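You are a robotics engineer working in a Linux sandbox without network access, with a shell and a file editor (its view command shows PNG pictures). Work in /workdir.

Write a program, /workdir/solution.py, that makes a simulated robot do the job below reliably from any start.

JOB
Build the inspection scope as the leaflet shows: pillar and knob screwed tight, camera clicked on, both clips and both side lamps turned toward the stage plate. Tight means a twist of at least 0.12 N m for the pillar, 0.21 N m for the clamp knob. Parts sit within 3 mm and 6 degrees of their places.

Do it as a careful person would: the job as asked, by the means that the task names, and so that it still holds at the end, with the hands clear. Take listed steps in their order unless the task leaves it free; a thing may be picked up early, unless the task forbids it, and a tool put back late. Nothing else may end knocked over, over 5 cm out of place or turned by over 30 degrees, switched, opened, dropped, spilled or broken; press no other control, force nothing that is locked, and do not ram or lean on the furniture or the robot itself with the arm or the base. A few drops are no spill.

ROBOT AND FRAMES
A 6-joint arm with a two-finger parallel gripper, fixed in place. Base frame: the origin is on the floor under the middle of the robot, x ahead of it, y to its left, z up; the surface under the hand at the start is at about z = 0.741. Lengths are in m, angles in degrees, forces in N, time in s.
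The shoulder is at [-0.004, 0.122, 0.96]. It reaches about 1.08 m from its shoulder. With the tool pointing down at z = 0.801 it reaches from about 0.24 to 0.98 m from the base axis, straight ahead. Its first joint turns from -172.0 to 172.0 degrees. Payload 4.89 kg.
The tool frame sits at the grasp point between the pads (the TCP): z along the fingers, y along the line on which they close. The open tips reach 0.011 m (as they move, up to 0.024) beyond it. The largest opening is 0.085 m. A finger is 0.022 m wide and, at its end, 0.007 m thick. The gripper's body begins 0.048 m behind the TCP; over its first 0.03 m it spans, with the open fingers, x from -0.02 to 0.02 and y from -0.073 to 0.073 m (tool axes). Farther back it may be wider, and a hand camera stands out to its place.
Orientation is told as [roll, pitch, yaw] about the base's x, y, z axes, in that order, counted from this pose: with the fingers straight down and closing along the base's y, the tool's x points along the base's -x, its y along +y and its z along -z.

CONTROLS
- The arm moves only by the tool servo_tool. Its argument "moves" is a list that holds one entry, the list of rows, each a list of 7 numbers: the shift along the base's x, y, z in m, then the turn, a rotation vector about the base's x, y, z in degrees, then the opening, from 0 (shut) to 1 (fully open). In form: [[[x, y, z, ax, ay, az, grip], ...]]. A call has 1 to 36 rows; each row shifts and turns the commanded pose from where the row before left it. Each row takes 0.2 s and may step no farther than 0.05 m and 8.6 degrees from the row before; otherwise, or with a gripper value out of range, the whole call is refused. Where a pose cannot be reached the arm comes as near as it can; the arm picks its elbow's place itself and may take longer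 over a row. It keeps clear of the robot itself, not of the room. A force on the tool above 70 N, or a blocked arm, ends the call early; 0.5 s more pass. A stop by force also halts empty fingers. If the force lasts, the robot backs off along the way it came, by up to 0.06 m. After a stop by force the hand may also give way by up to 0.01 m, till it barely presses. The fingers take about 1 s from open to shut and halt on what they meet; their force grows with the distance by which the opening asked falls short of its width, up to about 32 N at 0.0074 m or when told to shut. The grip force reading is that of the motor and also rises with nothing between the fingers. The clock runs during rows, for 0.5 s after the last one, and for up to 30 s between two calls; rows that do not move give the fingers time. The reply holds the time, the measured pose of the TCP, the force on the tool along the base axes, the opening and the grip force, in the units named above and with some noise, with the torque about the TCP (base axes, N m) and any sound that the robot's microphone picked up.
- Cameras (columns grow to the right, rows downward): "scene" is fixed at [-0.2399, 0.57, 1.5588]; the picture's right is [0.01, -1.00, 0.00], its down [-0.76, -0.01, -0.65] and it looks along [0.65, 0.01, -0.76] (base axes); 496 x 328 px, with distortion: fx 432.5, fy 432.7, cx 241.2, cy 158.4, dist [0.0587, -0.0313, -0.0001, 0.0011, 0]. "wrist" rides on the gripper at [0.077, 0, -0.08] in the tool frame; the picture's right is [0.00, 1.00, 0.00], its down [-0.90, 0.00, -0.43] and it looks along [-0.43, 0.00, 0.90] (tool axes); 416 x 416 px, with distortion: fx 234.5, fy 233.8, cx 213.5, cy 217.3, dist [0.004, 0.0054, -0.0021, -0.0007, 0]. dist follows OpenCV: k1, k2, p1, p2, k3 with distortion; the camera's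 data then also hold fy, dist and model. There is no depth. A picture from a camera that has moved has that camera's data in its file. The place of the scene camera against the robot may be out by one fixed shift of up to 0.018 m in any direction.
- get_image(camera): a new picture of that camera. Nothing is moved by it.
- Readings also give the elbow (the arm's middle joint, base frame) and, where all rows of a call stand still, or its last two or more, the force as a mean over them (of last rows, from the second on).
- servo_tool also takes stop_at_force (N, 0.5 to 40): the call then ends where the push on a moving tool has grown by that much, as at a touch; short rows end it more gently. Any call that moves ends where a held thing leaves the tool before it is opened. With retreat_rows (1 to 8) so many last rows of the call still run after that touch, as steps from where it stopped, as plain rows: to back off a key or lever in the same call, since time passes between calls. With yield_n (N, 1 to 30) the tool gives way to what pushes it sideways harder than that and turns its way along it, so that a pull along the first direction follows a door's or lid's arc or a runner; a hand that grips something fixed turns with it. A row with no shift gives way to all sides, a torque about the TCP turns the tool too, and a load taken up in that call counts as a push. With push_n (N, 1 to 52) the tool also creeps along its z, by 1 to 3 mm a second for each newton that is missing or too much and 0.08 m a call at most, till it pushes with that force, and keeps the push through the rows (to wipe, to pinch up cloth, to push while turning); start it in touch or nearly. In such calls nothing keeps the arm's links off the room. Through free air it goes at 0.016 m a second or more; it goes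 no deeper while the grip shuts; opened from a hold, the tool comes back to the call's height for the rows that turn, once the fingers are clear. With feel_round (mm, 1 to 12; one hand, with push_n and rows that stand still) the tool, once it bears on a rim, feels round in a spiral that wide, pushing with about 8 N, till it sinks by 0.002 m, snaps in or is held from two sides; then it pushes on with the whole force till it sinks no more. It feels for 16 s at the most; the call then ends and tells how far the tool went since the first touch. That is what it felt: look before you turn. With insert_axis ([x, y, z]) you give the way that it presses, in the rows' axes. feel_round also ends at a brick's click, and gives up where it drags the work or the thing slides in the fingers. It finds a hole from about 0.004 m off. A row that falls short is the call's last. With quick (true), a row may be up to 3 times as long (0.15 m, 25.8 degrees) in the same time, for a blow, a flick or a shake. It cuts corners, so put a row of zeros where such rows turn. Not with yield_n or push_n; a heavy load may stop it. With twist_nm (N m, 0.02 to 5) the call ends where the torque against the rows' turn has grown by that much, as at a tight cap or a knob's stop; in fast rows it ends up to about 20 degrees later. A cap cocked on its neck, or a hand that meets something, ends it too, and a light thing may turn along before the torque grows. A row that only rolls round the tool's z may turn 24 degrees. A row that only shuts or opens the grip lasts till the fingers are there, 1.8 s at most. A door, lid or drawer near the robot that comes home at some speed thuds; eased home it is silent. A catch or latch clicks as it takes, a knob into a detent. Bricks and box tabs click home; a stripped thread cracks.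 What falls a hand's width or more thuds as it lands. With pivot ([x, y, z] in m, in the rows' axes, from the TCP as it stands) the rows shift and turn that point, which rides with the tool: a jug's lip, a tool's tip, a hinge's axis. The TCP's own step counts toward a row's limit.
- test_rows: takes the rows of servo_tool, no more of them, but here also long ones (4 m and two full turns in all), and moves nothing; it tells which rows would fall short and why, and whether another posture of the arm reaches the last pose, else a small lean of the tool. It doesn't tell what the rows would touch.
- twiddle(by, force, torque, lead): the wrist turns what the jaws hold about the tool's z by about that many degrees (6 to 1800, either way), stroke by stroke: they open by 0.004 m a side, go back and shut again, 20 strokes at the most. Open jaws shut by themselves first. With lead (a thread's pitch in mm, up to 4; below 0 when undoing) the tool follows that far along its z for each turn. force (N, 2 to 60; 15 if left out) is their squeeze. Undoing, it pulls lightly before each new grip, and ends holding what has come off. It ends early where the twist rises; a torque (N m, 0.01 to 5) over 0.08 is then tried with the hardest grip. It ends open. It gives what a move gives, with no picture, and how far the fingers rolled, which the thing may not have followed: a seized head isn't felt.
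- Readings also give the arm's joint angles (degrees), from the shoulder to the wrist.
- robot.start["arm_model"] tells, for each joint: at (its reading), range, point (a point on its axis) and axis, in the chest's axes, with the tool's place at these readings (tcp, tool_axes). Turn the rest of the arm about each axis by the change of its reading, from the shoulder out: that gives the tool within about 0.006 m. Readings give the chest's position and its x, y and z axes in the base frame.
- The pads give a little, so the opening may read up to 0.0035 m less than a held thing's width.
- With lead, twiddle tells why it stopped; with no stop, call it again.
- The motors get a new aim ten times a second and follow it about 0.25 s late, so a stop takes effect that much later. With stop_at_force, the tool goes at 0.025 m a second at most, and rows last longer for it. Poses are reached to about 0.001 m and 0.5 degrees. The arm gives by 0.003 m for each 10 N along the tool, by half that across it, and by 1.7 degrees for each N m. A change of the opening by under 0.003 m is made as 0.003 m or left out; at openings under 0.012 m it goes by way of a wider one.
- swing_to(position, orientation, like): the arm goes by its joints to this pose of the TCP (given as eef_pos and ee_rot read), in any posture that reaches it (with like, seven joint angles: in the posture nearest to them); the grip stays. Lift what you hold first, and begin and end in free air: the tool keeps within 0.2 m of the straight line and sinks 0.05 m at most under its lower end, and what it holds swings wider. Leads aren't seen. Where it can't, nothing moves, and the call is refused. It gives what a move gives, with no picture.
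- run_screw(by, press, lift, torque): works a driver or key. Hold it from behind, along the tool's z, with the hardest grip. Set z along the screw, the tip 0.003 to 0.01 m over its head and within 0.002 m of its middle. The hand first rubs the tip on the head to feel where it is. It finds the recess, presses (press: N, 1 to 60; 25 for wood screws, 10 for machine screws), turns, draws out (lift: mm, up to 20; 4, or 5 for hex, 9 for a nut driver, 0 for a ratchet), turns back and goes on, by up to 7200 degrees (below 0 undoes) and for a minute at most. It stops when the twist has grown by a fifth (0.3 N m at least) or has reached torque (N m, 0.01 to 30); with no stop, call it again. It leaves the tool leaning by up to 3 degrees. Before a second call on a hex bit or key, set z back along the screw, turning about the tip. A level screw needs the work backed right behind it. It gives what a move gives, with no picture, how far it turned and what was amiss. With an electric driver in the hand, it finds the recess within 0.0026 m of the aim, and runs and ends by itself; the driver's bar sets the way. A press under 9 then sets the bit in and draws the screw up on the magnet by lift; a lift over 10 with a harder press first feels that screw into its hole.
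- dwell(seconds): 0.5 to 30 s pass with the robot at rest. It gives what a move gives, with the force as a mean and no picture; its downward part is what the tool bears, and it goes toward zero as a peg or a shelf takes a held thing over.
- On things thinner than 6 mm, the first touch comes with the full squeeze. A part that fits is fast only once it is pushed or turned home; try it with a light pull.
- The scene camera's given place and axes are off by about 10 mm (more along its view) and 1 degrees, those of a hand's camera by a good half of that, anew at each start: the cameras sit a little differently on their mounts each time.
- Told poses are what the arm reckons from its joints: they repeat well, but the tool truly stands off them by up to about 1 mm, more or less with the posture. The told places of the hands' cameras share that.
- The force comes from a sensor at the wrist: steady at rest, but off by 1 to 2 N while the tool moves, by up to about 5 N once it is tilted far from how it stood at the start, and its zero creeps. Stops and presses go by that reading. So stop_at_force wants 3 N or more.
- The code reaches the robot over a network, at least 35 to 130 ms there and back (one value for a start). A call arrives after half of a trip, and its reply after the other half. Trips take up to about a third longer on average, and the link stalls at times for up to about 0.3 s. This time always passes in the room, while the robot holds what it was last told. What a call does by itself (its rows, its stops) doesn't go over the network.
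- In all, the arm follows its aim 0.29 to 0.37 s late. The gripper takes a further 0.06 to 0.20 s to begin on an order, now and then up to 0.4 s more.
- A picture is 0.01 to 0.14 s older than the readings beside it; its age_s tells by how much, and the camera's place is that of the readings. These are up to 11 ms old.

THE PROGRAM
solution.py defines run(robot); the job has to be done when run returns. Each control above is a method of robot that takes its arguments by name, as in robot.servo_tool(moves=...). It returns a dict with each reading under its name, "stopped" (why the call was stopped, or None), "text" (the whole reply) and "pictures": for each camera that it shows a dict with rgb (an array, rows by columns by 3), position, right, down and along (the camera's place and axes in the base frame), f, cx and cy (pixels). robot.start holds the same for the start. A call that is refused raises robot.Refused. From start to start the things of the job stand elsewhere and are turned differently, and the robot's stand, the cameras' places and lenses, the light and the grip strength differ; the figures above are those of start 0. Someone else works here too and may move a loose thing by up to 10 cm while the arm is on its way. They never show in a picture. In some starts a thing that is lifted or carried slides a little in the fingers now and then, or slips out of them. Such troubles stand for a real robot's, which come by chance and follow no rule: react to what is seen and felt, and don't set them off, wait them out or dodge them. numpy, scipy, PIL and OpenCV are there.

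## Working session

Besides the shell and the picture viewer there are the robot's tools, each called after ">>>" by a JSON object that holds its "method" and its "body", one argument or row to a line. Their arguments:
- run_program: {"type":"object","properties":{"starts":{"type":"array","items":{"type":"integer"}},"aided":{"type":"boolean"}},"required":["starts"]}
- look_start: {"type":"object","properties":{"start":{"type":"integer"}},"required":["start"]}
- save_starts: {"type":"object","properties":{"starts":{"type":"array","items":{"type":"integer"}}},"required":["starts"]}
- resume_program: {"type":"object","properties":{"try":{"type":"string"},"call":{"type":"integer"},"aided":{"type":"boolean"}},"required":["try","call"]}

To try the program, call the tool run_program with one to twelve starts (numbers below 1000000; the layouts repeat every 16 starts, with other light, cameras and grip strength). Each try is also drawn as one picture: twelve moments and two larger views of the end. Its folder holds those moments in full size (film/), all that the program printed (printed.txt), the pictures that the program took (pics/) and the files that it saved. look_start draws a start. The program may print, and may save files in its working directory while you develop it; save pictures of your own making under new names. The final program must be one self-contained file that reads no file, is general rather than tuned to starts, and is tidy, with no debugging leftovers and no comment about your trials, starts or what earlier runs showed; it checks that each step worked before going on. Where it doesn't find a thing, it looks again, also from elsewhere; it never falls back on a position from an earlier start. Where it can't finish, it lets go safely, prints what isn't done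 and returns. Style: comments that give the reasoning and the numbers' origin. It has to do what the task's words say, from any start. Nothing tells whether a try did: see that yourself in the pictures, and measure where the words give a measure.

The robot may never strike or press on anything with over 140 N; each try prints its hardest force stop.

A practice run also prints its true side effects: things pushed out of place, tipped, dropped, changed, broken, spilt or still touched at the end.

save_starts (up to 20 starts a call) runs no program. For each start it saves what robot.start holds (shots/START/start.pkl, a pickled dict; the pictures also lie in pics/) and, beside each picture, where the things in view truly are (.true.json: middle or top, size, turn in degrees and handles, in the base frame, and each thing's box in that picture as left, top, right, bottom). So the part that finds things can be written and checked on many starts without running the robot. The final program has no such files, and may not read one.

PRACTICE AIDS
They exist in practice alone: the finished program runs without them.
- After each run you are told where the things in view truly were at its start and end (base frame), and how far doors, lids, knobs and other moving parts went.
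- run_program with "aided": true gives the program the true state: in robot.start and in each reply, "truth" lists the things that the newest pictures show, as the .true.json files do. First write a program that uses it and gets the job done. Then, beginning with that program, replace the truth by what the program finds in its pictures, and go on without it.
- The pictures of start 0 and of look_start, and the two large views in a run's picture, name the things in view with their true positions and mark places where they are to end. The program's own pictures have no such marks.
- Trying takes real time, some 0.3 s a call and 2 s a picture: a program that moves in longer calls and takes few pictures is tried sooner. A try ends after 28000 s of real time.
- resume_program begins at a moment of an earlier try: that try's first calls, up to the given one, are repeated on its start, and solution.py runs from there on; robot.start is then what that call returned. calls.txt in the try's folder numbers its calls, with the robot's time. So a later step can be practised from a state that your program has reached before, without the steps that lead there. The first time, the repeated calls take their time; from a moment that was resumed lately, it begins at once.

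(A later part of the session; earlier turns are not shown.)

```bash
cd /workdir; cat src/80* ; sed -n 1,230p src/85*
```

```text
# ---------------------------------------------------------------- taking, carrying and letting go

SLIDE = 0.02                      # how far a part may slide down the pads unnoticed


def has_shifted(old, new, view, others):
    """Whether a view proves that a held part has gone from one pose to another. Shadows and things
    behind it can bear out a wrong pose, so the edges that only the old pose has must be gone."""
    (won, fresh), (kept, stale) = (edges_found(a, [view], others, [b]).sum(1) for a, b in ((new, old), (old, new)))
    won, kept = won / (fresh + 6), (kept + 1) / (stale + 6)
    jump = np.abs(apply(new.T, new.shape.corners) - apply(old.T, old.shape.corners)).max() / MM
    chance = 4 / (len(visible_edges(view, old, others).index) + 5)          # a few edge points come and go
    better = new.likeness > max(0.4, old.likeness + max(chance, min(0.12, 0.03 * jump)))
    ends_moved = stale > 30 and jump > 3 and won > 2 * kept                # a long part's sides look the same after a slide
    return kept < 0.3 and (better or ends_moved)


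class Hand:
    """Handles one part at a time, and keeps track of how it sits between the pads."""

    def __init__(self, arm, bench):
        self.arm, self.bench, self.grasp = arm, bench, None
        self.first_width = 0.0            # the opening read when the part was taken
        self.trusted = None               # the part's pose in the hand when it was taken, or last clearly seen to shift

    @property
    def part(self):
        """The pose of the held part."""
        return self.arm.tool @ self.arm.in_hand

    def holding(self):
        """Empty fingers shut fully; even a clip's blade keeps them 0.8 mm apart."""
        return self.arm.opening > min(self.first_width / 2 - 0.1 * MM, 2 * MM)

    def move(self, T, step=0.015, rest=0, **options):
        """Takes the held part straight to a pose. Gives the reason for a stop by force, if any."""
        stop = self.arm.line(T @ inv(self.arm.in_hand), step, rest, **options)
        if not self.holding():
            raise Trouble("it slipped out")
        return stop

    def take(self, body, grasp):
        """Shuts the fingers on a part, after a last look from just over it."""
        arm, bench = self.arm, self.bench
        arm.grip(grasp.width + GAP)
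        arm.travel(body.T @ grasp.T @ shift(z=-grasp.back), bench.terrain())
        view = bench.checked(arm.picture())
        if any(b.doubted for b in [body] + neighbours(body, bench.loose, 0.05)):
            raise Trouble("things have moved")
        fit(body, [view], bench.around(body), spread_about(pose(body.middle), body, (1, 1, 0.3), (0.1, 0.1, 1)), reaches=(4, 2, 2))
        self.grasp, goal = grasp, body.T @ grasp.T
        bench.handled.add(body.name)
        arm.recentre()
        arm.line(goal @ shift(z=-grasp.back + 0.004), rest=2)
        arm.recentre()
        stop = arm.line(goal @ shift(z=-0.005), 0.005, rest=2, stop_at_force=6)
        stop = stop or arm.line(goal, 0.0012, rest=2, stop_at_force=4)
        if not stop or np.linalg.norm((arm.tool - goal)[:3, 3]) < 2 * MM:
            if stop:
                arm.line(moved(arm.aim, Z * 0.8 * MM))
            arm.grip(0, rest=2)
        if not -4.5 * MM < arm.opening - grasp.width < 3 * MM:
            body.doubted, body.misses = True, body.misses + 1
            self.draw_back()
            raise Trouble("the grasp missed")
        # The pads centre the part and turn it square to them.
        contact = inv(arm.tool) @ body.T @ grasp.contact @ turn(X, -90)
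        contact = aligned(moved(contact, -Y * contact[1, 3]), Y) @ turn(X, 90)
        self.seat(contact @ inv(grasp.contact), body)
        bench.loose = [b for b in bench.loose if b is not body]
        bench.built = [b for b in bench.built if b is not body]
        bench.held, self.first_width = body, arm.opening

    def seat(self, in_hand, body, trusted=True):
        self.arm.in_hand, self.arm.load = in_hand, apply(in_hand, body.shape.sparse)
        self.trusted = in_hand if trusted else self.trusted

    def rise_for(self, T):
        """How far the part has to be raised from a pose to be clear of everything by 15 mm."""
        return max(0.0, 0.015 - self.bench.terrain().above(apply(T, self.bench.held.shape.sparse), 7).min())

    def lift(self):
        """Raises the part clear of everything. Tells whether it came along."""
        arm = self.arm
        stop = arm.line(moved(arm.aim, Z * self.rise_for(self.part)), 0.005, rest=4, stop_at_force=25)
        if stop or not self.holding():
            return False
        self.sight(self.bench.checked(arm.picture()))
        return True

    def sight(self, view):
        """Fits the held part. One view tells little about depth, so the fit is held to what can happen:
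        the part slides down the pads, turns about their line, and a pin turns about its own. All these
        views are alike and would add up their errors, so each fit begins from the trusted pose."""
        body, arm = self.bench.held, self.arm
        others = self.bench.around(body)
        believed = view.tool @ self.trusted
        contact = believed @ self.grasp.contact
        across = unit(np.cross(view.tool[:3, 1], Z))
        pads = pose(contact[:3, 3], np.c_[across, view.tool[:3, 1], np.cross(across, view.tool[:3, 1])])

        def attempt(T, mm, degrees):
            probe = Body(body.shape, T)
            weight = (spread_about(T @ inv(believed) @ pads, probe, (0.4, 0.4, mm), np.inf)
                      + spread_about(T @ self.grasp.contact, probe, np.inf, (0.3, degrees, 3)))
            fit(probe, [view], others, weight, reaches=(5, 3, 2, 2))
            probe.likeness = sharpness(probe, [view], others)
            return probe

        best = near = attempt(believed, 0.5, 1)
        if near.likeness < SURE + 0.1 or np.linalg.norm((near.T @ self.grasp.contact - contact)[:3, 3]) > 0.8 * MM:
            # Just over a surface, the part's shadow joins its outline and makes it seem turned.
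            may_turn = self.rise_for(believed) < 5 * MM
            poses = [contact @ turn(Y, a) @ inv(self.grasp.contact) for a in (range(-40, 41, 4) if may_turn else [0])]
            shifts = np.arange(-0.03, 0.0121, MM)[:, None] * pads[:3, 2]
            for T in [near.T] + scan(body.shape, poses, shifts, [view], 4):
                far = attempt(T, 3, 5 if may_turn else 0.5)
                if far.likeness > best.likeness and has_shifted(near, far, view, others):
                    best = far
        body.likeness, body.T = best.likeness, best.T if best.likeness > GONE else believed
        self.seat(inv(view.tool) @ body.T, body, best is not near)
        self.grasp.width = max(self.grasp.width, arm.opening)

    def as_planned(self):
        """Whether the part still sits in the hand about as it was taken."""
        S = self.arm.in_hand @ self.grasp.T
        return np.linalg.norm(S[:3, 3]) < 1.5 * MM and angle_between(self.arm.in_hand[:3, 2], self.grasp.T[2, :3]) < 2.5

    def suited(self, places, rise):
        """Of places (pose, price), the best for the part as it now sits in the hand; None if none will do."""
        terrain, kinematics, width = self.bench.terrain(), self.arm.kinematics, self.grasp.width
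        if not places:
            return None
        tools = np.array([T for T, _ in places]) @ inv(self.arm.in_hand)
        price = awkwardness(kinematics, terrain, tools, rise) + [price for _, price in places]
        some = np.isfinite(price)
        price[some] += crowding(tools[some], terrain, width)
        good = (places[k][0] for k in np.argsort(price)[:np.isfinite(price).sum()]
                if can_leave(kinematics, terrain, tools[k], width, self.grasp.back))
        return next((T for T in itertools.islice(good, 6) if self.arm.route(self.over(T), terrain) is not None), None)

    def over(self, T):
        """The tool's pose with the part clear above a pose."""
        return moved(T, Z * self.rise_for(T)) @ inv(self.arm.in_hand)

    def carry(self, T):
        """Takes the part to above a pose, with room for a slide under it where the arm's reach allows."""
        arm, goal, load = self.arm, self.over(T), self.arm.load
        try:
            arm.load = np.concatenate([load] + [load[::2] - SLIDE * tool[2, :3] for tool in (arm.tool, goal)])
            arm.travel(moved(goal, Z * SLIDE), self.bench.terrain())
        except NoWay:
            arm.load = load
            arm.travel(goal, self.bench.terrain())
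        finally:
            arm.load = load
        if not self.holding():
            raise Trouble("it slipped out")
        arm.recentre()

    def set_down(self, T):
        """Puts the part on the mat, by touch."""
        self.carry(T)
        self.sight(self.bench.checked(self.arm.picture()))
        if not self.as_planned():
            T = self.suited([(T, 0.0)], 0.02)
        if T is None:
            raise Trouble("it has shifted in the fingers")
        if not self.move(moved(T, Z * 0.004), 0.005, rest=2, stop_at_force=5):
            self.move(moved(T, -Z * 0.004), 0.0008, rest=2, stop_at_force=3.5)
        self.bench.held.stops += tilt_of(self.grasp.start) < 135      # turning it over is no detour
        self.bench.loose.append(self.let_go())

    def park(self):
        """Puts the part down on a free spot, in whichever way its place in the hand allows."""
        body, terrain = self.bench.held, self.bench.terrain()
        spots = free_spots(terrain, self.bench.mat, self.arm.kinematics.foot)
        rests = [rest for rest, _ in rests_of(body.name, True)]
        T = self.suited([(T, price + 2 * k) for k, rest in enumerate(rests)
                         for T, price in stations(terrain, spots, body.name, rest, 20)], 0.02)
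        if T is None:
            T = self.suited(self.low_places(spots), 0.02)
        if T is None:
            raise Trouble("there is no place to put it down")
        self.grasp.T = inv(self.arm.in_hand)
        self.set_down(T)

    def low_places(self, spots):
        """Poses in which the part, or else the hand, just touches the mat. The price is the part's height."""
        shape, terrain, places = self.bench.held.shape, self.bench.terrain(), []
        fingers, rest = hand_points(round((self.grasp.width + GAP) / MM))
        for R in Arm.ORIENTATIONS:
            T = pose(R=R) @ self.arm.in_hand
            centre = apply(T, shape.mass_centre)
            height = centre[2] - min((self.arm.load @ R[2]).min(), (fingers @ R[2]).min() - 3 * MM, (rest @ R[2]).min() - 6 * MM)
            places += [(moved(T, spot - centre + Z * height), height / (3 * MM)) for spot in spots]
        return [(T, price) for T, price in places if terrain.above(apply(T, shape.sparse), 7).min() > -0.5 * MM]

    def let_go(self):
        body, self.bench.held = self.bench.held, None
        body.T, body.unseen_from = self.part, []
        self.arm.load = np.zeros((0, 3))
        self.draw_back(way_out(body.shape, inv(self.arm.in_hand), self.grasp.width))
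        return body

    def draw_back(self, back=None):
        """Opens the fingers and takes them off the part along the tool's axis."""
        arm = self.arm
        arm.grip(self.grasp.width + GAP, rest=2)
        if arm.line(arm.aim @ shift(z=-(back or self.grasp.back)), 0.005, rest=1, stop_at_force=15):
            arm.line(moved(arm.aim, Z * 0.03), 0.005, stop_at_force=25)


def turned(T, axis, degrees, sink=0.0):
    """A pose turned about the z of the frame axis, and lowered along it."""
    return axis @ turn(Z, degrees) @ shift(z=-sink) @ inv(axis) @ T


# ---------------------------------------------------------------- building

STIFFNESS = 6.7 / MM          # of the arm across the tool, as stated, in N per m
TIGHTER = 1.5                 # times the torque asked for: the wrist reads it to about 0.03 N m


def pecks(sight):
    """Offsets to try when a part lands on a rim, the likeliest first: a honeycomb finer than any
    chamfer is wide. A flat view leaves the aim less sure along the line of sight."""
    along = unit(sight * (1, 1, 0))
    doubt = 0.7 + 1.3 * (1 - sight[2] ** 2) ** 2
    grid = sorted(((i + j % 2 / 2, 0.87 * j) for i in range(-6, 7) for j in range(-4, 5)),
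                  key=lambda p: np.hypot(p[0] / doubt, p[1] / 0.7))
    return [(u * along + v * np.cross(Z, along)) * 0.9 * MM for u, v in grid[:37]]


class Builder:
    def __init__(self, robot):
        self.robot, self.arm = robot, Arm(robot)
        self.bench = Bench(self.arm)
        self.hand = Hand(self.arm, self.bench)
        self.final = False          # whether the held part is on its way to its seat, or only to a free spot
        self.failures = 0           # how often it has failed to get there

    def survey(self):
        for _ in range(3):
            self.bench = self.hand.bench = Bench(self.arm)
            try:
                return self.bench.survey(View(self.robot.start["pictures"]["scene"]))
            except Trouble as trouble:
                print(f"Looking over the bench: {trouble}")
        raise Hopeless("the bench could not be looked over")

    def built(self, name):
        return next(b for b in self.bench.built if b.name == name)

    def seat_of(self, step):
        seat = self.bench.base.T @ step.seat
        if step.mate in (None, "pillar"):
            return seat
        lens_arm = self.built("lens arm")                   # the rest rides on it
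        return turned(seat, self.seat_of(lens_arm.step), -self.askew(lens_arm))

    def goals(self, step):
        """The poses in which a part may go in, with prices: one that must be turned later costs more."""
        price = 0.0 if step.name in ROUND else 1.5
        yaws = range(0, 360, 15) if step.name in ROUND | {"clip", "lamp"} else [0]
        return [(self.seat_of(step) @ turn(Z, yaw) @ shift(z=step.drop), price * (yaw != 0)) for yaw in yaws]

    # ------------------------------------------------------------ lining up

    def sight_base(self, views):
        """Refits the base with what is on it. One view alone moves it less readily, and needs all the
        edges that it can get; with more, the parts that can turn in their seats are left out."""
        bench, mm = self.bench, 2 if len(views) > 1 else 0.5
        riders = [b for b in bench.built if len(views) == 1 or b.name not in SWIVELS]
        others = [b for b in bench.around(bench.base) if b not in riders]
        fit(bench.base, views, others, spread((mm, mm, mm / 2), (0.1, 0.1, mm / 2)), aligned(bench.base.T, Z), (6, 3, 2, 2), riders)
        for body in bench.built:
            body.T = bench.base.T @ body.seat

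    def aims(self, step, yaw, view):
        """For each rim, the pose at seat level in line with which the part passes it, from a new view."""
        bench = self.bench
        self.sight_base([view])
        self.hand.sight(view)
        seat = self.seat_of(step)
        if step.mate:
            mate = self.built(step.mate)
            probe = Body(mate.shape, mate.T)
            fit(probe, [view], bench.around(mate), spread((0.4, 0.4, 0.1), (0.02, 0.02, 0.3)), reaches=(2, 2))
            at = apply(inv(mate.step.seat), step.seat[:3, 3] + Z * step.rims[-1])
            seat = moved(seat, (apply(probe.T, at) - seat[:3, 3]) * (1, 1, 0))
        seat = seat @ turn(Z, yaw_of(inv(seat) @ aligned(self.hand.part, seat[:3, 2])) if step.name in ROUND else yaw)
        if len(step.rims) == 1:
            return [seat]
        rod = self.built("rod")                             # it leans in its socket
        probe = Body(rod.shape, rod.T)
        weight = spread_about(rod.T @ shift(z=0.011), rod, (0.2, 0.2, 0.1), (1, 1, 0.1))
        fit(probe, [view], bench.around(rod), weight, reaches=(6, 3, 2))
        return [moved(seat, (apply(probe.T, (0, 0, 0.132)) - apply(seat, (0, 0.03, step.rims[0]))) * (1, 1, 0)), seat]

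    def line_up(self, step, goal):
        """Brings the part to 4 mm over its first rim, seeing it and the base in the same pictures."""
        hand, bench, arm = self.hand, self.bench, self.arm
        yaw = yaw_of(inv(self.seat_of(step)) @ goal)
        hand.carry(goal)
        for k in range(5):
            view = bench.checked(arm.picture())
            if bench.base.doubted:
                raise Trouble("the base has moved")
            before = arm.in_hand
            aims = self.aims(step, yaw, view)
            if k > 1 and np.linalg.norm((arm.in_hand - before)[:3, 3]) < 0.6 * MM:
                break
            if not hand.as_planned() and hand.suited([(aims[-1] @ shift(z=step.drop + MM), 0.0)], 0.0) is None:
                raise Trouble("it has shifted in the fingers")
            hover = aims[0] @ shift(z=step.rims[0] + 0.004)
            hand.move(moved(hover, Z * max(0.0, (hand.part - hover)[2, 3])), 0.004, rest=2)
            if hand.move(hover, 0.004, rest=3, stop_at_force=5):
                raise Trouble("it met something on the way down")
            arm.recentre()
        return aims

    # ------------------------------------------------------------ putting in

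    def height(self, aim):
        return (inv(aim) @ self.hand.part)[2, 3]

    def pass_rim(self, aim, rim, free, depth=4 * MM):
        """Feels the part over a rim: it is told to go some 3 mm lower, so the arm's give presses it
        on with 10 N at most unless it goes in. Gives the aim at which it went in."""
        hand, arm = self.hand, self.arm
        landings = []
        for offset in pecks(unit((hand.part - arm.tool @ LENS)[:3, 3])):
            for _ in range(3):
                at = moved(aim, offset)
                hand.move(moved(at, Z * (rim + 1.5 * MM)), 0.002, rest=1)
                hand.move(moved(at, Z * (rim - depth)), 0.001, rest=4)
                force = (arm.feel() - free)[:3]
                if force[2] < 2.5:
                    return moved(at, force * (1, 1, 0) / STIFFNESS)
                landings.append(self.height(aim))
                rim, depth = max(landings[-3:]), 3 * MM
                hand.move(moved(at, Z * (rim + 1.5 * MM)), 0.002)
                if np.linalg.norm(force[:2]) < 0.35 * force[2] and landings[-1] > rim - 0.6 * MM:
                    break
                offset = offset + unit(force * (1, 1, 0)) * 0.5 * MM      # a chamfer points the way
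        raise Trouble("it doesn't go in")

    def lower(self, step, goal, floor):
        """Feels the part in, and down until it bears at about a height over its seat. Gives its aim
        and what the wrist reads in free air."""
        hand, arm = self.hand, self.arm
        aims = self.line_up(step, goal)
        free, aim = arm.feel(), aims[0]
        for aim, rim in zip(aims, step.rims):
            if rim > floor + step.drop + 5 * MM:
                aim = self.pass_rim(aim, rim, free)
        slack = np.clip((step.rims[-1] - floor) / 2, 2.2 * MM, 3.3 * MM)      # nearer to home than to the rim
        for _ in range(4):
            near = floor + step.drop + 0.004
            if self.height(aim) < near + 0.002 or not hand.move(aim @ shift(z=near), 0.003, 2, stop_at_force=8):
                hand.move(aim @ shift(z=floor - 0.004), 0.0008, rest=3, stop_at_force=6)
            if self.height(aim) < floor + step.drop + slack:
                return aim, free
            aim = self.pass_rim(aim, self.height(aim), free, 3 * MM)
        raise Trouble("it doesn't go home")

    def press(self, free, most):
        """Pushes down ever harder, by some 2.5 N a call, until a snap is heard, the push has reached
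        most or the pads slide. Tells whether it snapped."""
        arm, pushes = self.arm, [-np.inf] * 3
        while not arm.heard("snap") and pushes[-1] < most and not pushes[-3] + 1.5 > pushes[-1] > 8 and len(pushes) < 30:
            arm.line(moved(arm.aim, -Z * 1.2 * MM), rest=3)
            pushes.append((arm.feel() - free)[2])
        snapped = arm.heard("snap")
        arm.line(moved(arm.tool, -Z * 0.3 * MM), rest=2)
        return snapped

    def click(self, step, goal):
        """Presses the camera on. Where the pads slide before it snaps, the shut fingers press on its top."""
        hand, arm = self.hand, self.arm
        _, free = self.lower(step, goal, 0.002)
        snapped = self.press(free, 32)
        camera = hand.let_go()
        if self.confirm(step, camera) and not snapped:
            top = pose(apply(camera.T, (0, 0, 0.046)), (camera.T @ hand.grasp.T)[:3, :3]) @ shift(z=-tip_reach(0))
            arm.grip(0)
            arm.travel(moved(top, Z * 0.015), self.bench.terrain())
            free = arm.feel()
            arm.line(moved(top, -Z * 0.003), 0.001, rest=2, stop_at_force=5)
            snapped = self.press(free, 40)
            arm.line(moved(top, Z * 0.03), 0.005)
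            arm.grip(FULL)
            if not snapped:
                print("No click was heard from the camera, though it was pressed on with 40 N.")

    def in_thread(self, step):
        """Whether the held part may have caught its thread: lifting it would lift the base."""
        off = inv(self.seat_of(step)) @ self.hand.part
        return bool(step.torque) and np.linalg.norm(off[:2, 3]) < 4.5 * MM and off[2, 3] < step.thread - MM and tilt_of(off) < 7

    def screw(self, step, undo=0):
        """Screws the held part tight, or undoes it by so many degrees."""
        hand, arm = self.hand, self.arm
        if hand.grasp.T[2, 2] > -0.999:
            return self.strokes(step, undo)
        if not hand.as_planned():                           # take it anew, along its axis
            straight = aligned(hand.part, Z) @ hand.grasp.T
            arm.grip(hand.grasp.width + GAP, rest=2)
            arm.line(straight, 0.003, rest=2)
            hand.seat(inv(hand.grasp.T), self.bench.held)
        if undo:
            return arm.took(self.robot.twiddle(by=-undo, force=32, torque=3 * step.torque, lead=-step.pitch / MM))
        for _ in range(5):
            reply = arm.took(self.robot.twiddle(by=1800, force=15, torque=TIGHTER * step.torque, lead=step.pitch / MM))
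            if "torque" in (reply["stopped"] or ""):
                return
            if not hand.holding():
                raise Trouble("it has left the fingers")
        raise Trouble("it doesn't get tight")

    def strokes(self, step, undo):
        """Screws with a leaning tool, where the arm can't stand it straight: the hand swings round the
        screw's axis, and takes hold anew for each stroke. The axis is known to a millimetre only, which
        would drag the base; so at each of its halts the hand learns to give way to the side."""
        hand, arm, terrain = self.hand, self.arm, self.bench.terrain()
        sense = 1 if undo else -1
        axis, start, width = aligned(hand.part, Z), arm.tool, hand.grasp.width
        angles = np.arange(-75, 76, 15)
        sinks = -MM, max(0.0, self.height(self.seat_of(step)))
        tools = np.array([[turned(start, axis, sense * a, sink) for a in angles] for sink in sinks])
        good = np.isfinite(awkwardness(arm.kinematics, terrain, tools, 0.0).sum(0) + crowding(tools[1], terrain, width))
        first = angles[~good & (angles < 0)].max(initial=-90) + 15
        last = angles[~good & (angles > 0)].min(initial=90) - 15
        if last - first < 30:
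            raise Trouble("the hand has no room to swing")
        halts = np.linspace(first, last, 1 + int(np.ceil((last - first) / 30)))
        give, free, a, rolled, firm = np.zeros((len(halts), 3)), [], 0, 0, 0

        def swing(b, press):
            sink = press - sense * step.pitch * rolled / 360
            arm.follow([moved(turned(start, axis, sense * c, sink), [np.interp(c, halts, g) for g in give.T])
                        for c in np.linspace(a, b, 2 + int(abs(b - a) / 8))[1:]], rest=2)
            return b

        for k in itertools.cycle(range(1, len(halts))):
```

```bash
cd /workdir; sed -n 230,500p src/85*
```

```text
        for k in itertools.cycle(range(1, len(halts))):
            if k == 1:
                arm.grip(width + GAP, rest=2)
                free.append(arm.feel())
                a = swing(first, -0.5 * MM)
                free.append(arm.feel())
                arm.grip(0, rest=2)
            a, rolled = swing(halts[k], 0.3 * MM), rolled + halts[k] - a
            force, torque = np.split(arm.feel() - np.median(free[-6:], axis=0), 2)
            twist = (torque + np.cross((arm.tool - axis)[:3, 3], force))[2]
            give[k:None if len(free) == 2 else k + 1] += 0.7 * force * (1, 1, 0) / STIFFNESS
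            # The pads slip at about 0.25 N m on the pillar and 0.3 on the knob, which spares the threads.
            firm += twist > step.torque + 0.03
            if rolled >= undo if undo else twist > step.torque + 0.07 or firm > 2:
                return
            if rolled > 360 * (step.thread / step.pitch + 2.5):
                raise Trouble("it doesn't get tight")

    # ------------------------------------------------------------ checking

    def inspect(self, body, views, guesses=()):
        """Fits a part on the base to views from two sides, or up to four where it is hard to make out.
        A lamp takes three, to tell its turn from its lean. guesses: other poses to begin from, in the base's frame."""
        bench, size = self.bench, body.shape.radius
        guesses = [inv(bench.base.T) @ body.T, *guesses]
        for k in range(4):
            views += bench.looks([body.middle], 0.14 + size, apart=views, size=size + 0.03)
            if len(views) > 1:
                self.sight_base(views)
                fits = []
                for T in guesses:
                    body.T = bench.base.T @ T
                    fit(body, views, bench.around(body), spread_about(pose(body.middle), body, (2, 2, 1), 3), reaches=(6, 3, 2))
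                    fits.append((likeness(body, views, bench.around(body)), body.T))
                body.likeness, body.T = max(fits, key=lambda pair: pair[0])
                if body.likeness > LIKELY and (body.name != "lamp" or len(views) > 2):
                    break
        body.doubted, body.seat = False, inv(bench.base.T) @ body.T

    def inspect_arms(self):
        views = []
        for body in map(self.built, ("lens arm", "ring lamp")):
            self.inspect(body, views, [body.step.seat @ turn(Z, yaw) for yaw in range(-9, 10, 2)])

    def confirm(self, step, body):
        """Looks whether a part that left the hand sits in its seat. If not, it is loose or missing again."""
        bench = self.bench
        if body.name != step.name or np.linalg.norm((body.T - self.seat_of(step))[:2, 3]) > 0.02:
            bench.lose(body)
            return False
        bench.loose.append(body)
        views = [bench.checked(self.arm.picture())]
        self.inspect(body, views)
        seat = self.seat_of(step)
        if body.likeness < SURE or step.name == "clip":     # it may have stuck on its way, or slid on
            yaw = yaw_of(inv(seat) @ body.T)
            poses = [seat @ turn(Z, yaw + a) for a in (range(0, 360, 10) if step.name in ("clip", "lamp") else [0])]
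            guesses = scan(body.shape, poses, np.arange(0, step.rims[0] + 0.004, MM)[:, None] * Z, views, 3)
            if step.name == "clip":                         # beside its hole, it leans on its blade by 14 degrees
                perched = [T @ shift(z=step.rims[0]) @ turn(Y, 14) for T in poses]
                guesses += scan(body.shape, perched, lattice(X, Y, 0.007, MM), views, 2)
            for T in guesses:
                probe = Body(body.shape, T)
                fit(probe, views, bench.around(body), spread_about(pose(probe.middle), probe, 2, 3), reaches=(4, 2))
                probe.likeness = likeness(probe, views, bench.around(body))
                if probe.likeness > body.likeness + 0.1:
                    body.T, body.likeness = probe.T, probe.likeness
        # The arms droop by 3 degrees until the knob is tight; a plate that lies on its rim leans by 3.2.
        # A clip's pin has 0.7 mm of play, and the views add as much.
        off, lean = inv(seat) @ body.T, 2.2 if step.name == "plate" else 7
        rise, aside = 0.6 * step.thread or 2.8 * MM, (1.8 if step.name == "clip" else 4.5) * MM
        if body.likeness < GONE:
            bench.lose(body)
        elif -5 * MM < off[2, 3] < rise and np.linalg.norm(off[:2, 3]) < aside and tilt_of(off) < lean:
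            bench.loose.remove(body)
            body.step, body.seat = step, inv(bench.base.T) @ body.T
            bench.built.append(body)
        return body in bench.built

    def askew(self, body):
        """The turn that would set a seated part right."""
        return -yaw_of(inv(self.seat_of(body.step)) @ body.T)

    # ------------------------------------------------------------ setting right

    def swivel(self, body, yaw=0.0, beyond=0.0):
        """Takes hold of a seated part and turns it toward a yaw in its seat, as far as one grasp
        allows. It first goes on beyond that by so many degrees."""
        bench, hand, arm = self.bench, self.hand, self.arm
        bench.update()
        wanted, axis, options = self.askew(body) + yaw, aligned(body.T, Z), []
        for share in (1, 1 / 2, 1 / 3, 1 / 5):
            way = [turned(body.T, axis, a) for a in np.linspace(0, share * wanted, 3 + int(abs(share * wanted) / 12))]
            grasp = choose_grasp(arm.kinematics, bench.terrain(body), body.name, [(way[0], 0.0)], [(way[-1], 0.0)], 0.01, via=way[1:-1])
            if grasp:
                options.append((grasp.cost + 1 / share, share, grasp))
                if grasp.cost < 6:
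                    break
        if not options:
            raise Hopeless(f"there is no way to turn the {body.name}")
        _, share, grasp = min(options, key=lambda option: option[0])
        hand.take(body, grasp)
        axis, start = aligned(hand.part, Z), arm.aim
        angle = yaw - yaw_of(inv(self.seat_of(body.step)) @ hand.part) if share == 1 else share * wanted
        angles = [*np.linspace(0, angle + beyond, 4 + int(abs(angle) / 3)), *[angle + beyond] * 3, angle + beyond / 2, angle]
        arm.follow([turned(start, axis, a) for a in angles], 3, stop_at_force=15)

    def turn_knob(self, knob, undo):
        self.bench.update()
        here = [(aligned(knob.T, Z), 0.0)]
        knob.T, grasp = here[0][0], choose_grasp(self.arm.kinematics, self.bench.terrain(knob), knob.name, here, here, 0.01, True)
        if grasp is None:
            raise Hopeless("there is no way to turn the knob")
        self.hand.take(knob, grasp)
        self.screw(knob.step, undo)

    def rework(self, action, body, *amounts):
        """Acts on a part that can't leave its seat, and tries again after any trouble."""
        for _ in range(4):
            try:
                return action(body, *amounts)
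            except Trouble as trouble:
                print(f"{body.name}: {trouble}")
            finally:
                if self.bench.held:
                    self.bench.built.append(self.hand.let_go())
                self.inspect(body, [])
        raise Hopeless(f"the {body.name} could not be set right")

    def true_arms(self):
        """The knob drags the arms round as it clamps them, by up to the 7 degrees that the rod's play
        allows. Then it is slackened, and the lens arm is set ahead by as much as a short turn of the
        knob drags it. The rod takes the ring lamp along, 3 degrees behind the lens arm."""
        knob, lens_arm, ring_lamp = map(self.built, ("knob", "lens arm", "ring lamp"))
        drags = []
        for k in range(7):
            before = self.askew(lens_arm)
            self.inspect_arms()
            if abs(self.askew(lens_arm)) < 0.9 + 0.1 * k and self.askew(ring_lamp) < 1.5 + 0.3 * k:
                return
            drags.append(self.askew(lens_arm) - before)
            ahead = np.clip(np.mean(drags[1:]) if k else min(1.5, drags[0]), -1, 6.5)       # the first turns drag most
            self.rework(self.turn_knob, knob, 120)
            self.inspect_arms()
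            self.rework(self.swivel, lens_arm, ahead, max(0.0, 3.3 - ahead) * (self.askew(ring_lamp) > 0.7))
            self.rework(self.turn_knob, knob, 0)
        print("The arms could not be clamped quite straight.")

    # ------------------------------------------------------------ the steps

    def face_front(self, camera):
        """Looks at the camera's sides until it is clear which one bears the label."""
        views = list(self.bench.close_views)
        ahead = yaw_of(self.bench.ahead(camera.middle) @ DOWN)
        for azimuth in sorted((yaw_of(camera.T) + 90 * k for k in range(4)), key=lambda a: abs(wrap(a - ahead))):
            views += self.bench.looks([camera.middle], 0.14, like=turn(Z, azimuth) @ turn(Y, -35) @ DOWN, size=0.045)
            camera.T, margin = front_first(camera, views)
            if margin > 0.15:
                return

    def fetch(self, step):
        """Takes a part for the step, or one that is in its way. Tells whether the grasp can place it."""
        bench, kinematics = self.bench, self.arm.kinematics
        for body in [b for b in bench.loose if b.name == step.name]:
            bench.looks([body.middle], 0.3, size=0.15)
            if not bench.examine(body):
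                bench.lose(body)
            elif body.misses > 2:
                bench.dismiss(body)
            if bench.missing or any(b.doubted for b in bench.loose):
                raise Trouble("things have moved")
            if body.name == "camera":
                self.face_front(body)
            grasp, final = plan_move(kinematics, bench.terrain(body), bench.mat, body, self.goals(step),
                                     step.rims[0] + 0.02, bool(step.torque))
            if grasp:
                self.hand.take(body, grasp)
                return final
        for other in sorted(neighbours(body, bench.loose, 0.06), key=lambda b: np.linalg.norm(b.middle - body.middle)):
            terrain = bench.terrain(other)
            spots = free_spots(bench.terrain(), bench.mat, kinematics.foot)
            places = stations(terrain, spots, other.name, other.shape.resting(-other.T[2, :3]))
            grasp = choose_grasp(kinematics, terrain, other.name, [(other.T, 0.0)], places, 0.03)
            if grasp and bench.examine(other):
                self.hand.take(other, grasp)
                return False
        raise (Trouble if bench.dismiss(body) else Hopeless)(f"there is no way to take the {step.name}")

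    def attempt(self, step):
        """Goes on with a step from wherever the last attempt left it."""
        bench, hand = self.bench, self.hand
        fresh = bench.held is None
        if fresh:
            bench.update()
            if step.mate == "lens arm":
                self.inspect_arms()
            self.final, self.failures = self.fetch(step), 0
        if self.in_thread(step) and hand.holding():
            self.screw(step)
            return self.release(step)
        if not hand.lift():
            return self.confirm(step, hand.let_go())
        if not fresh:
            self.failures += 1
            bench.update()
        planned = fresh and hand.as_planned()
        if not self.final:
            return hand.set_down(hand.grasp.goal) if planned else hand.park()
        goal = hand.grasp.goal if planned else hand.suited(self.goals(step), step.rims[0] + 0.02)
        if goal is None or self.failures > 2:
            return hand.park()
        if step.name == "camera":
            return self.click(step, goal)
        self.lower(step, goal, step.thread)
        if step.torque:
            self.screw(step)
        self.release(step)

    def release(self, step):
        body = self.hand.let_go()
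        body.T = moved(body.T, Z * (self.seat_of(step) - body.T)[2, 3])
        self.confirm(step, body)

    def do(self, step):
        for _ in range(24):
            body = next((b for b in self.bench.built if b.step is step), None)
            try:
                if body is None:
                    self.attempt(step)
                elif body.doubted:
                    self.bench.built.remove(body)
                    self.confirm(step, body)
                elif abs(self.askew(body)) > SWIVELS.get(step.name, 360):
                    self.swivel(body)
                    self.confirm(step, self.hand.let_go())
                else:
                    return self.true_arms() if step.name == "knob" else None
            except Trouble as trouble:
                print(f"{step.name}: {trouble}")
        raise Hopeless(f"the {step.name} could not be fitted")

    def retire(self, step):
        """Leaves the hand empty and well clear of everything."""
        bench, hand, arm = self.bench, self.hand, self.arm
        for k in range(6):
            try:
                if bench.held and (bench.base and self.in_thread(step) or not hand.lift()):
                    hand.let_go()
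                elif bench.held and k < 3:
                    hand.park()
                elif bench.held:                            # on whatever lies under it
                    hand.move(moved(hand.part, -Z * 0.3), 0.004, stop_at_force=4)
                    hand.let_go()
                terrain = bench.terrain()
                clear = [moved(T, Z * rise) for T in (told_pose(self.robot.start), arm.aim) for rise in (0.15, 0.1, 0.05, 0)]
                return arm.travel(next((T for T in clear if arm.route(T, terrain) is not None), arm.aim), terrain)
            except Trouble as trouble:
                print(f"Clearing the hand: {trouble}")


def run(robot):
    builder, step = Builder(robot), STEPS[0]
    try:
        builder.survey()
        for step in STEPS:
            builder.do(step)
        print("The scope is built.")
    except Exception as cause:                              # whatever it is, the hand must still be cleared
        print(f"Not done: {', '.join(s.name for s in STEPS[STEPS.index(step):])} ({cause}).")
    builder.retire(step)
```

```bash
cd /workdir; cat dev/off.py dev/mkstate.py dev/t44.py; nproc; tail -60 runs/034_start75/calls.txt | cut -c1-200
```

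```text
exec(open('/workdir/dev/replay.py').read())
def setup(run):
    global b,B,arm,S,RUN
    RUN=run;S=pickle.load(open(f'/workdir/v/{run}.pkl','rb'));b=replay(run);B=b.bench;arm=b.arm
    arm.mount,B.tint,B.mat,B.leaflet=S['mount'],S['tint'],S['mat'],S['leaflet'];B.base=Body(SHAPES['base'],S['base'],'base');B.missing=[]
    return b
def build(n):
    B.built=[]
    for s in STEPS[:n]:
        p=Body(SHAPES[s.name],B.base.T@s.seat,s.name);p.step,p.seat=s,s.seat;B.built.append(p)
def getview(n,opening=FULL):
    v=View(loadpic(picfile(RUN,n)),arm.mount);v.tool,v.opening=v.told@inv(LENS),opening;v.blind=blind_spots(v,v.tool,opening);v.n=n
    return paint(v,B.tint)
# replays the survey of a run from its pictures, and keeps mount, tint, mat and base
exec(open('/workdir/dev/replay.py').read())
run=sys.argv[1];b=replay(run,int(sys.argv[2]) if len(sys.argv)>2 else 40);B=b.bench
B.take_stock_=B.take_stock
def ts(views,examine=False,**k):
    if B.base is None: B.take_stock_(views,examine=examine,names=('base',))
B.take_stock=ts
B.survey(View(b.robot.start['pictures']['scene']))
pickle.dump(dict(mount=b.arm.mount,tint=B.tint,mat=B.mat,base=B.base.T,leaflet=B.leaflet,tray=B.tray and B.tray.T),open(f'/workdir/v/{run}.pkl','wb'))
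print(fmt(b.arm.mount),fmt(B.base.T),b.robot.i)
# can fallen parts be brought to their seats?
exec(open('/workdir/dev/replay.py').read())
rng=np.random.default_rng(int(sys.argv[3]) if len(sys.argv)>3 else 0)
names=sys.argv[1].split(',');N=int(sys.argv[2])
runs=['028_start56','028_start48','028_start60','028_start43','027_start20','026_start23','027_start38','026_start31']
for name in names:
  i=[k for k,s in enumerate(STEPS) if s.name==name][-1]
  for r,(rest,_) in enumerate(rests_of(name,True)):
    if r<len(rests_of(name,False)) and os.environ.get('ALL') is None: continue
    res=[];t0=time.time()
    for k in range(N):
        run=runs[k%len(runs)];b,_=load_state(f'/workdir/runs/{run}/state_{i:02d}.txt',Mover());B=b.bench;step=STEPS[i]
        body=[p for p in B.loose if p.name==name][0];terrain=B.terrain(body);G=B.ground()
        while True:
            T=G.carrying(body.shape,B.mat@shift(rng.uniform(-.35,.35),rng.uniform(-.33,.05))@turn(Z,rng.uniform(0,360))@rest)
            P=apply(T,body.shape.sparse)
            if terrain.above(P,7).min()>-1*MM and G.above(P).min()<1*MM: break
        body.T=T;body.stops=0;s=''
        for m in range(7):
            g,final=plan_move(b.arm.kinematics,terrain,B.mat,body,b.goals(step),step.rims[0]+.02,bool(step.torque))
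            if not g: s+='X';break
            s+='%d>'%tilt_of(body.T)
            if final: s+='ok';break
            lying=body.shape.resting(-g.goal[2,:3]);d=(g.goal@inv(lying));body.stops+=tilt_of(body.T)<135;body.T=G.carrying(body.shape,aligned(d,Z)@lying)
        else: s+='LOOP'
        res.append(s)
    print(name,'tilt %d'%tilt_of(rest),'%.0fs'%((time.time()-t0)/N),*res,flush=True)
2
151 430.4 s servo_tool
152 430.5 s get_image
153 432.9 s servo_tool
154 433.0 s get_image
155 436.3 s servo_tool
156 436.3 s get_image
157 439.0 s servo_tool
158 439.0 s get_image
159 445.5 s servo_tool
160 450.2 s servo_tool
161 454.9 s servo_tool
162 454.9 s get_image
163 456.4 s servo_tool
164 458.1 s servo_tool
165 460.2 s servo_tool
166 462.1 s servo_tool
167 463.8 s servo_tool
168 465.7 s servo_tool
169 470.6 s servo_tool
170 475.1 s servo_tool
171 475.1 s get_image
172 477.6 s servo_tool
173 477.6 s get_image
174 481.2 s servo_tool
175 481.3 s get_image
176 483.9 s servo_tool
177 484.0 s get_image
178 488.9 s servo_tool
179 488.9 s get_image
180 491.4 s servo_tool
181 491.5 s get_image
182 493.9 s servo_tool
183 494.0 s get_image
184 514.1 s servo_tool
185 514.1 s get_image
186 516.8 s servo_tool
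187 516.8 s get_image
188 518.9 s servo_tool
189 523.0 s servo_tool
190 523.1 s get_image
191 524.5 s servo_tool
192 526.4 s servo_tool
193 528.5 s servo_tool
194 530.4 s servo_tool
195 532.8 s servo_tool
196 532.8 s get_image
197 541.3 s servo_tool
198 541.4 s get_image
199 543.9 s servo_tool
200 546.6 s servo_tool
201 548.3 s servo_tool
202 550.4 s servo_tool
203 555.2 s servo_tool
204 555.3 s get_image
205 557.8 s servo_tool
206 557.8 s get_image
207 560.2 s servo_tool
208 560.3 s get_image
209 581.2 s servo_tool
210 586.1 s servo_tool
```

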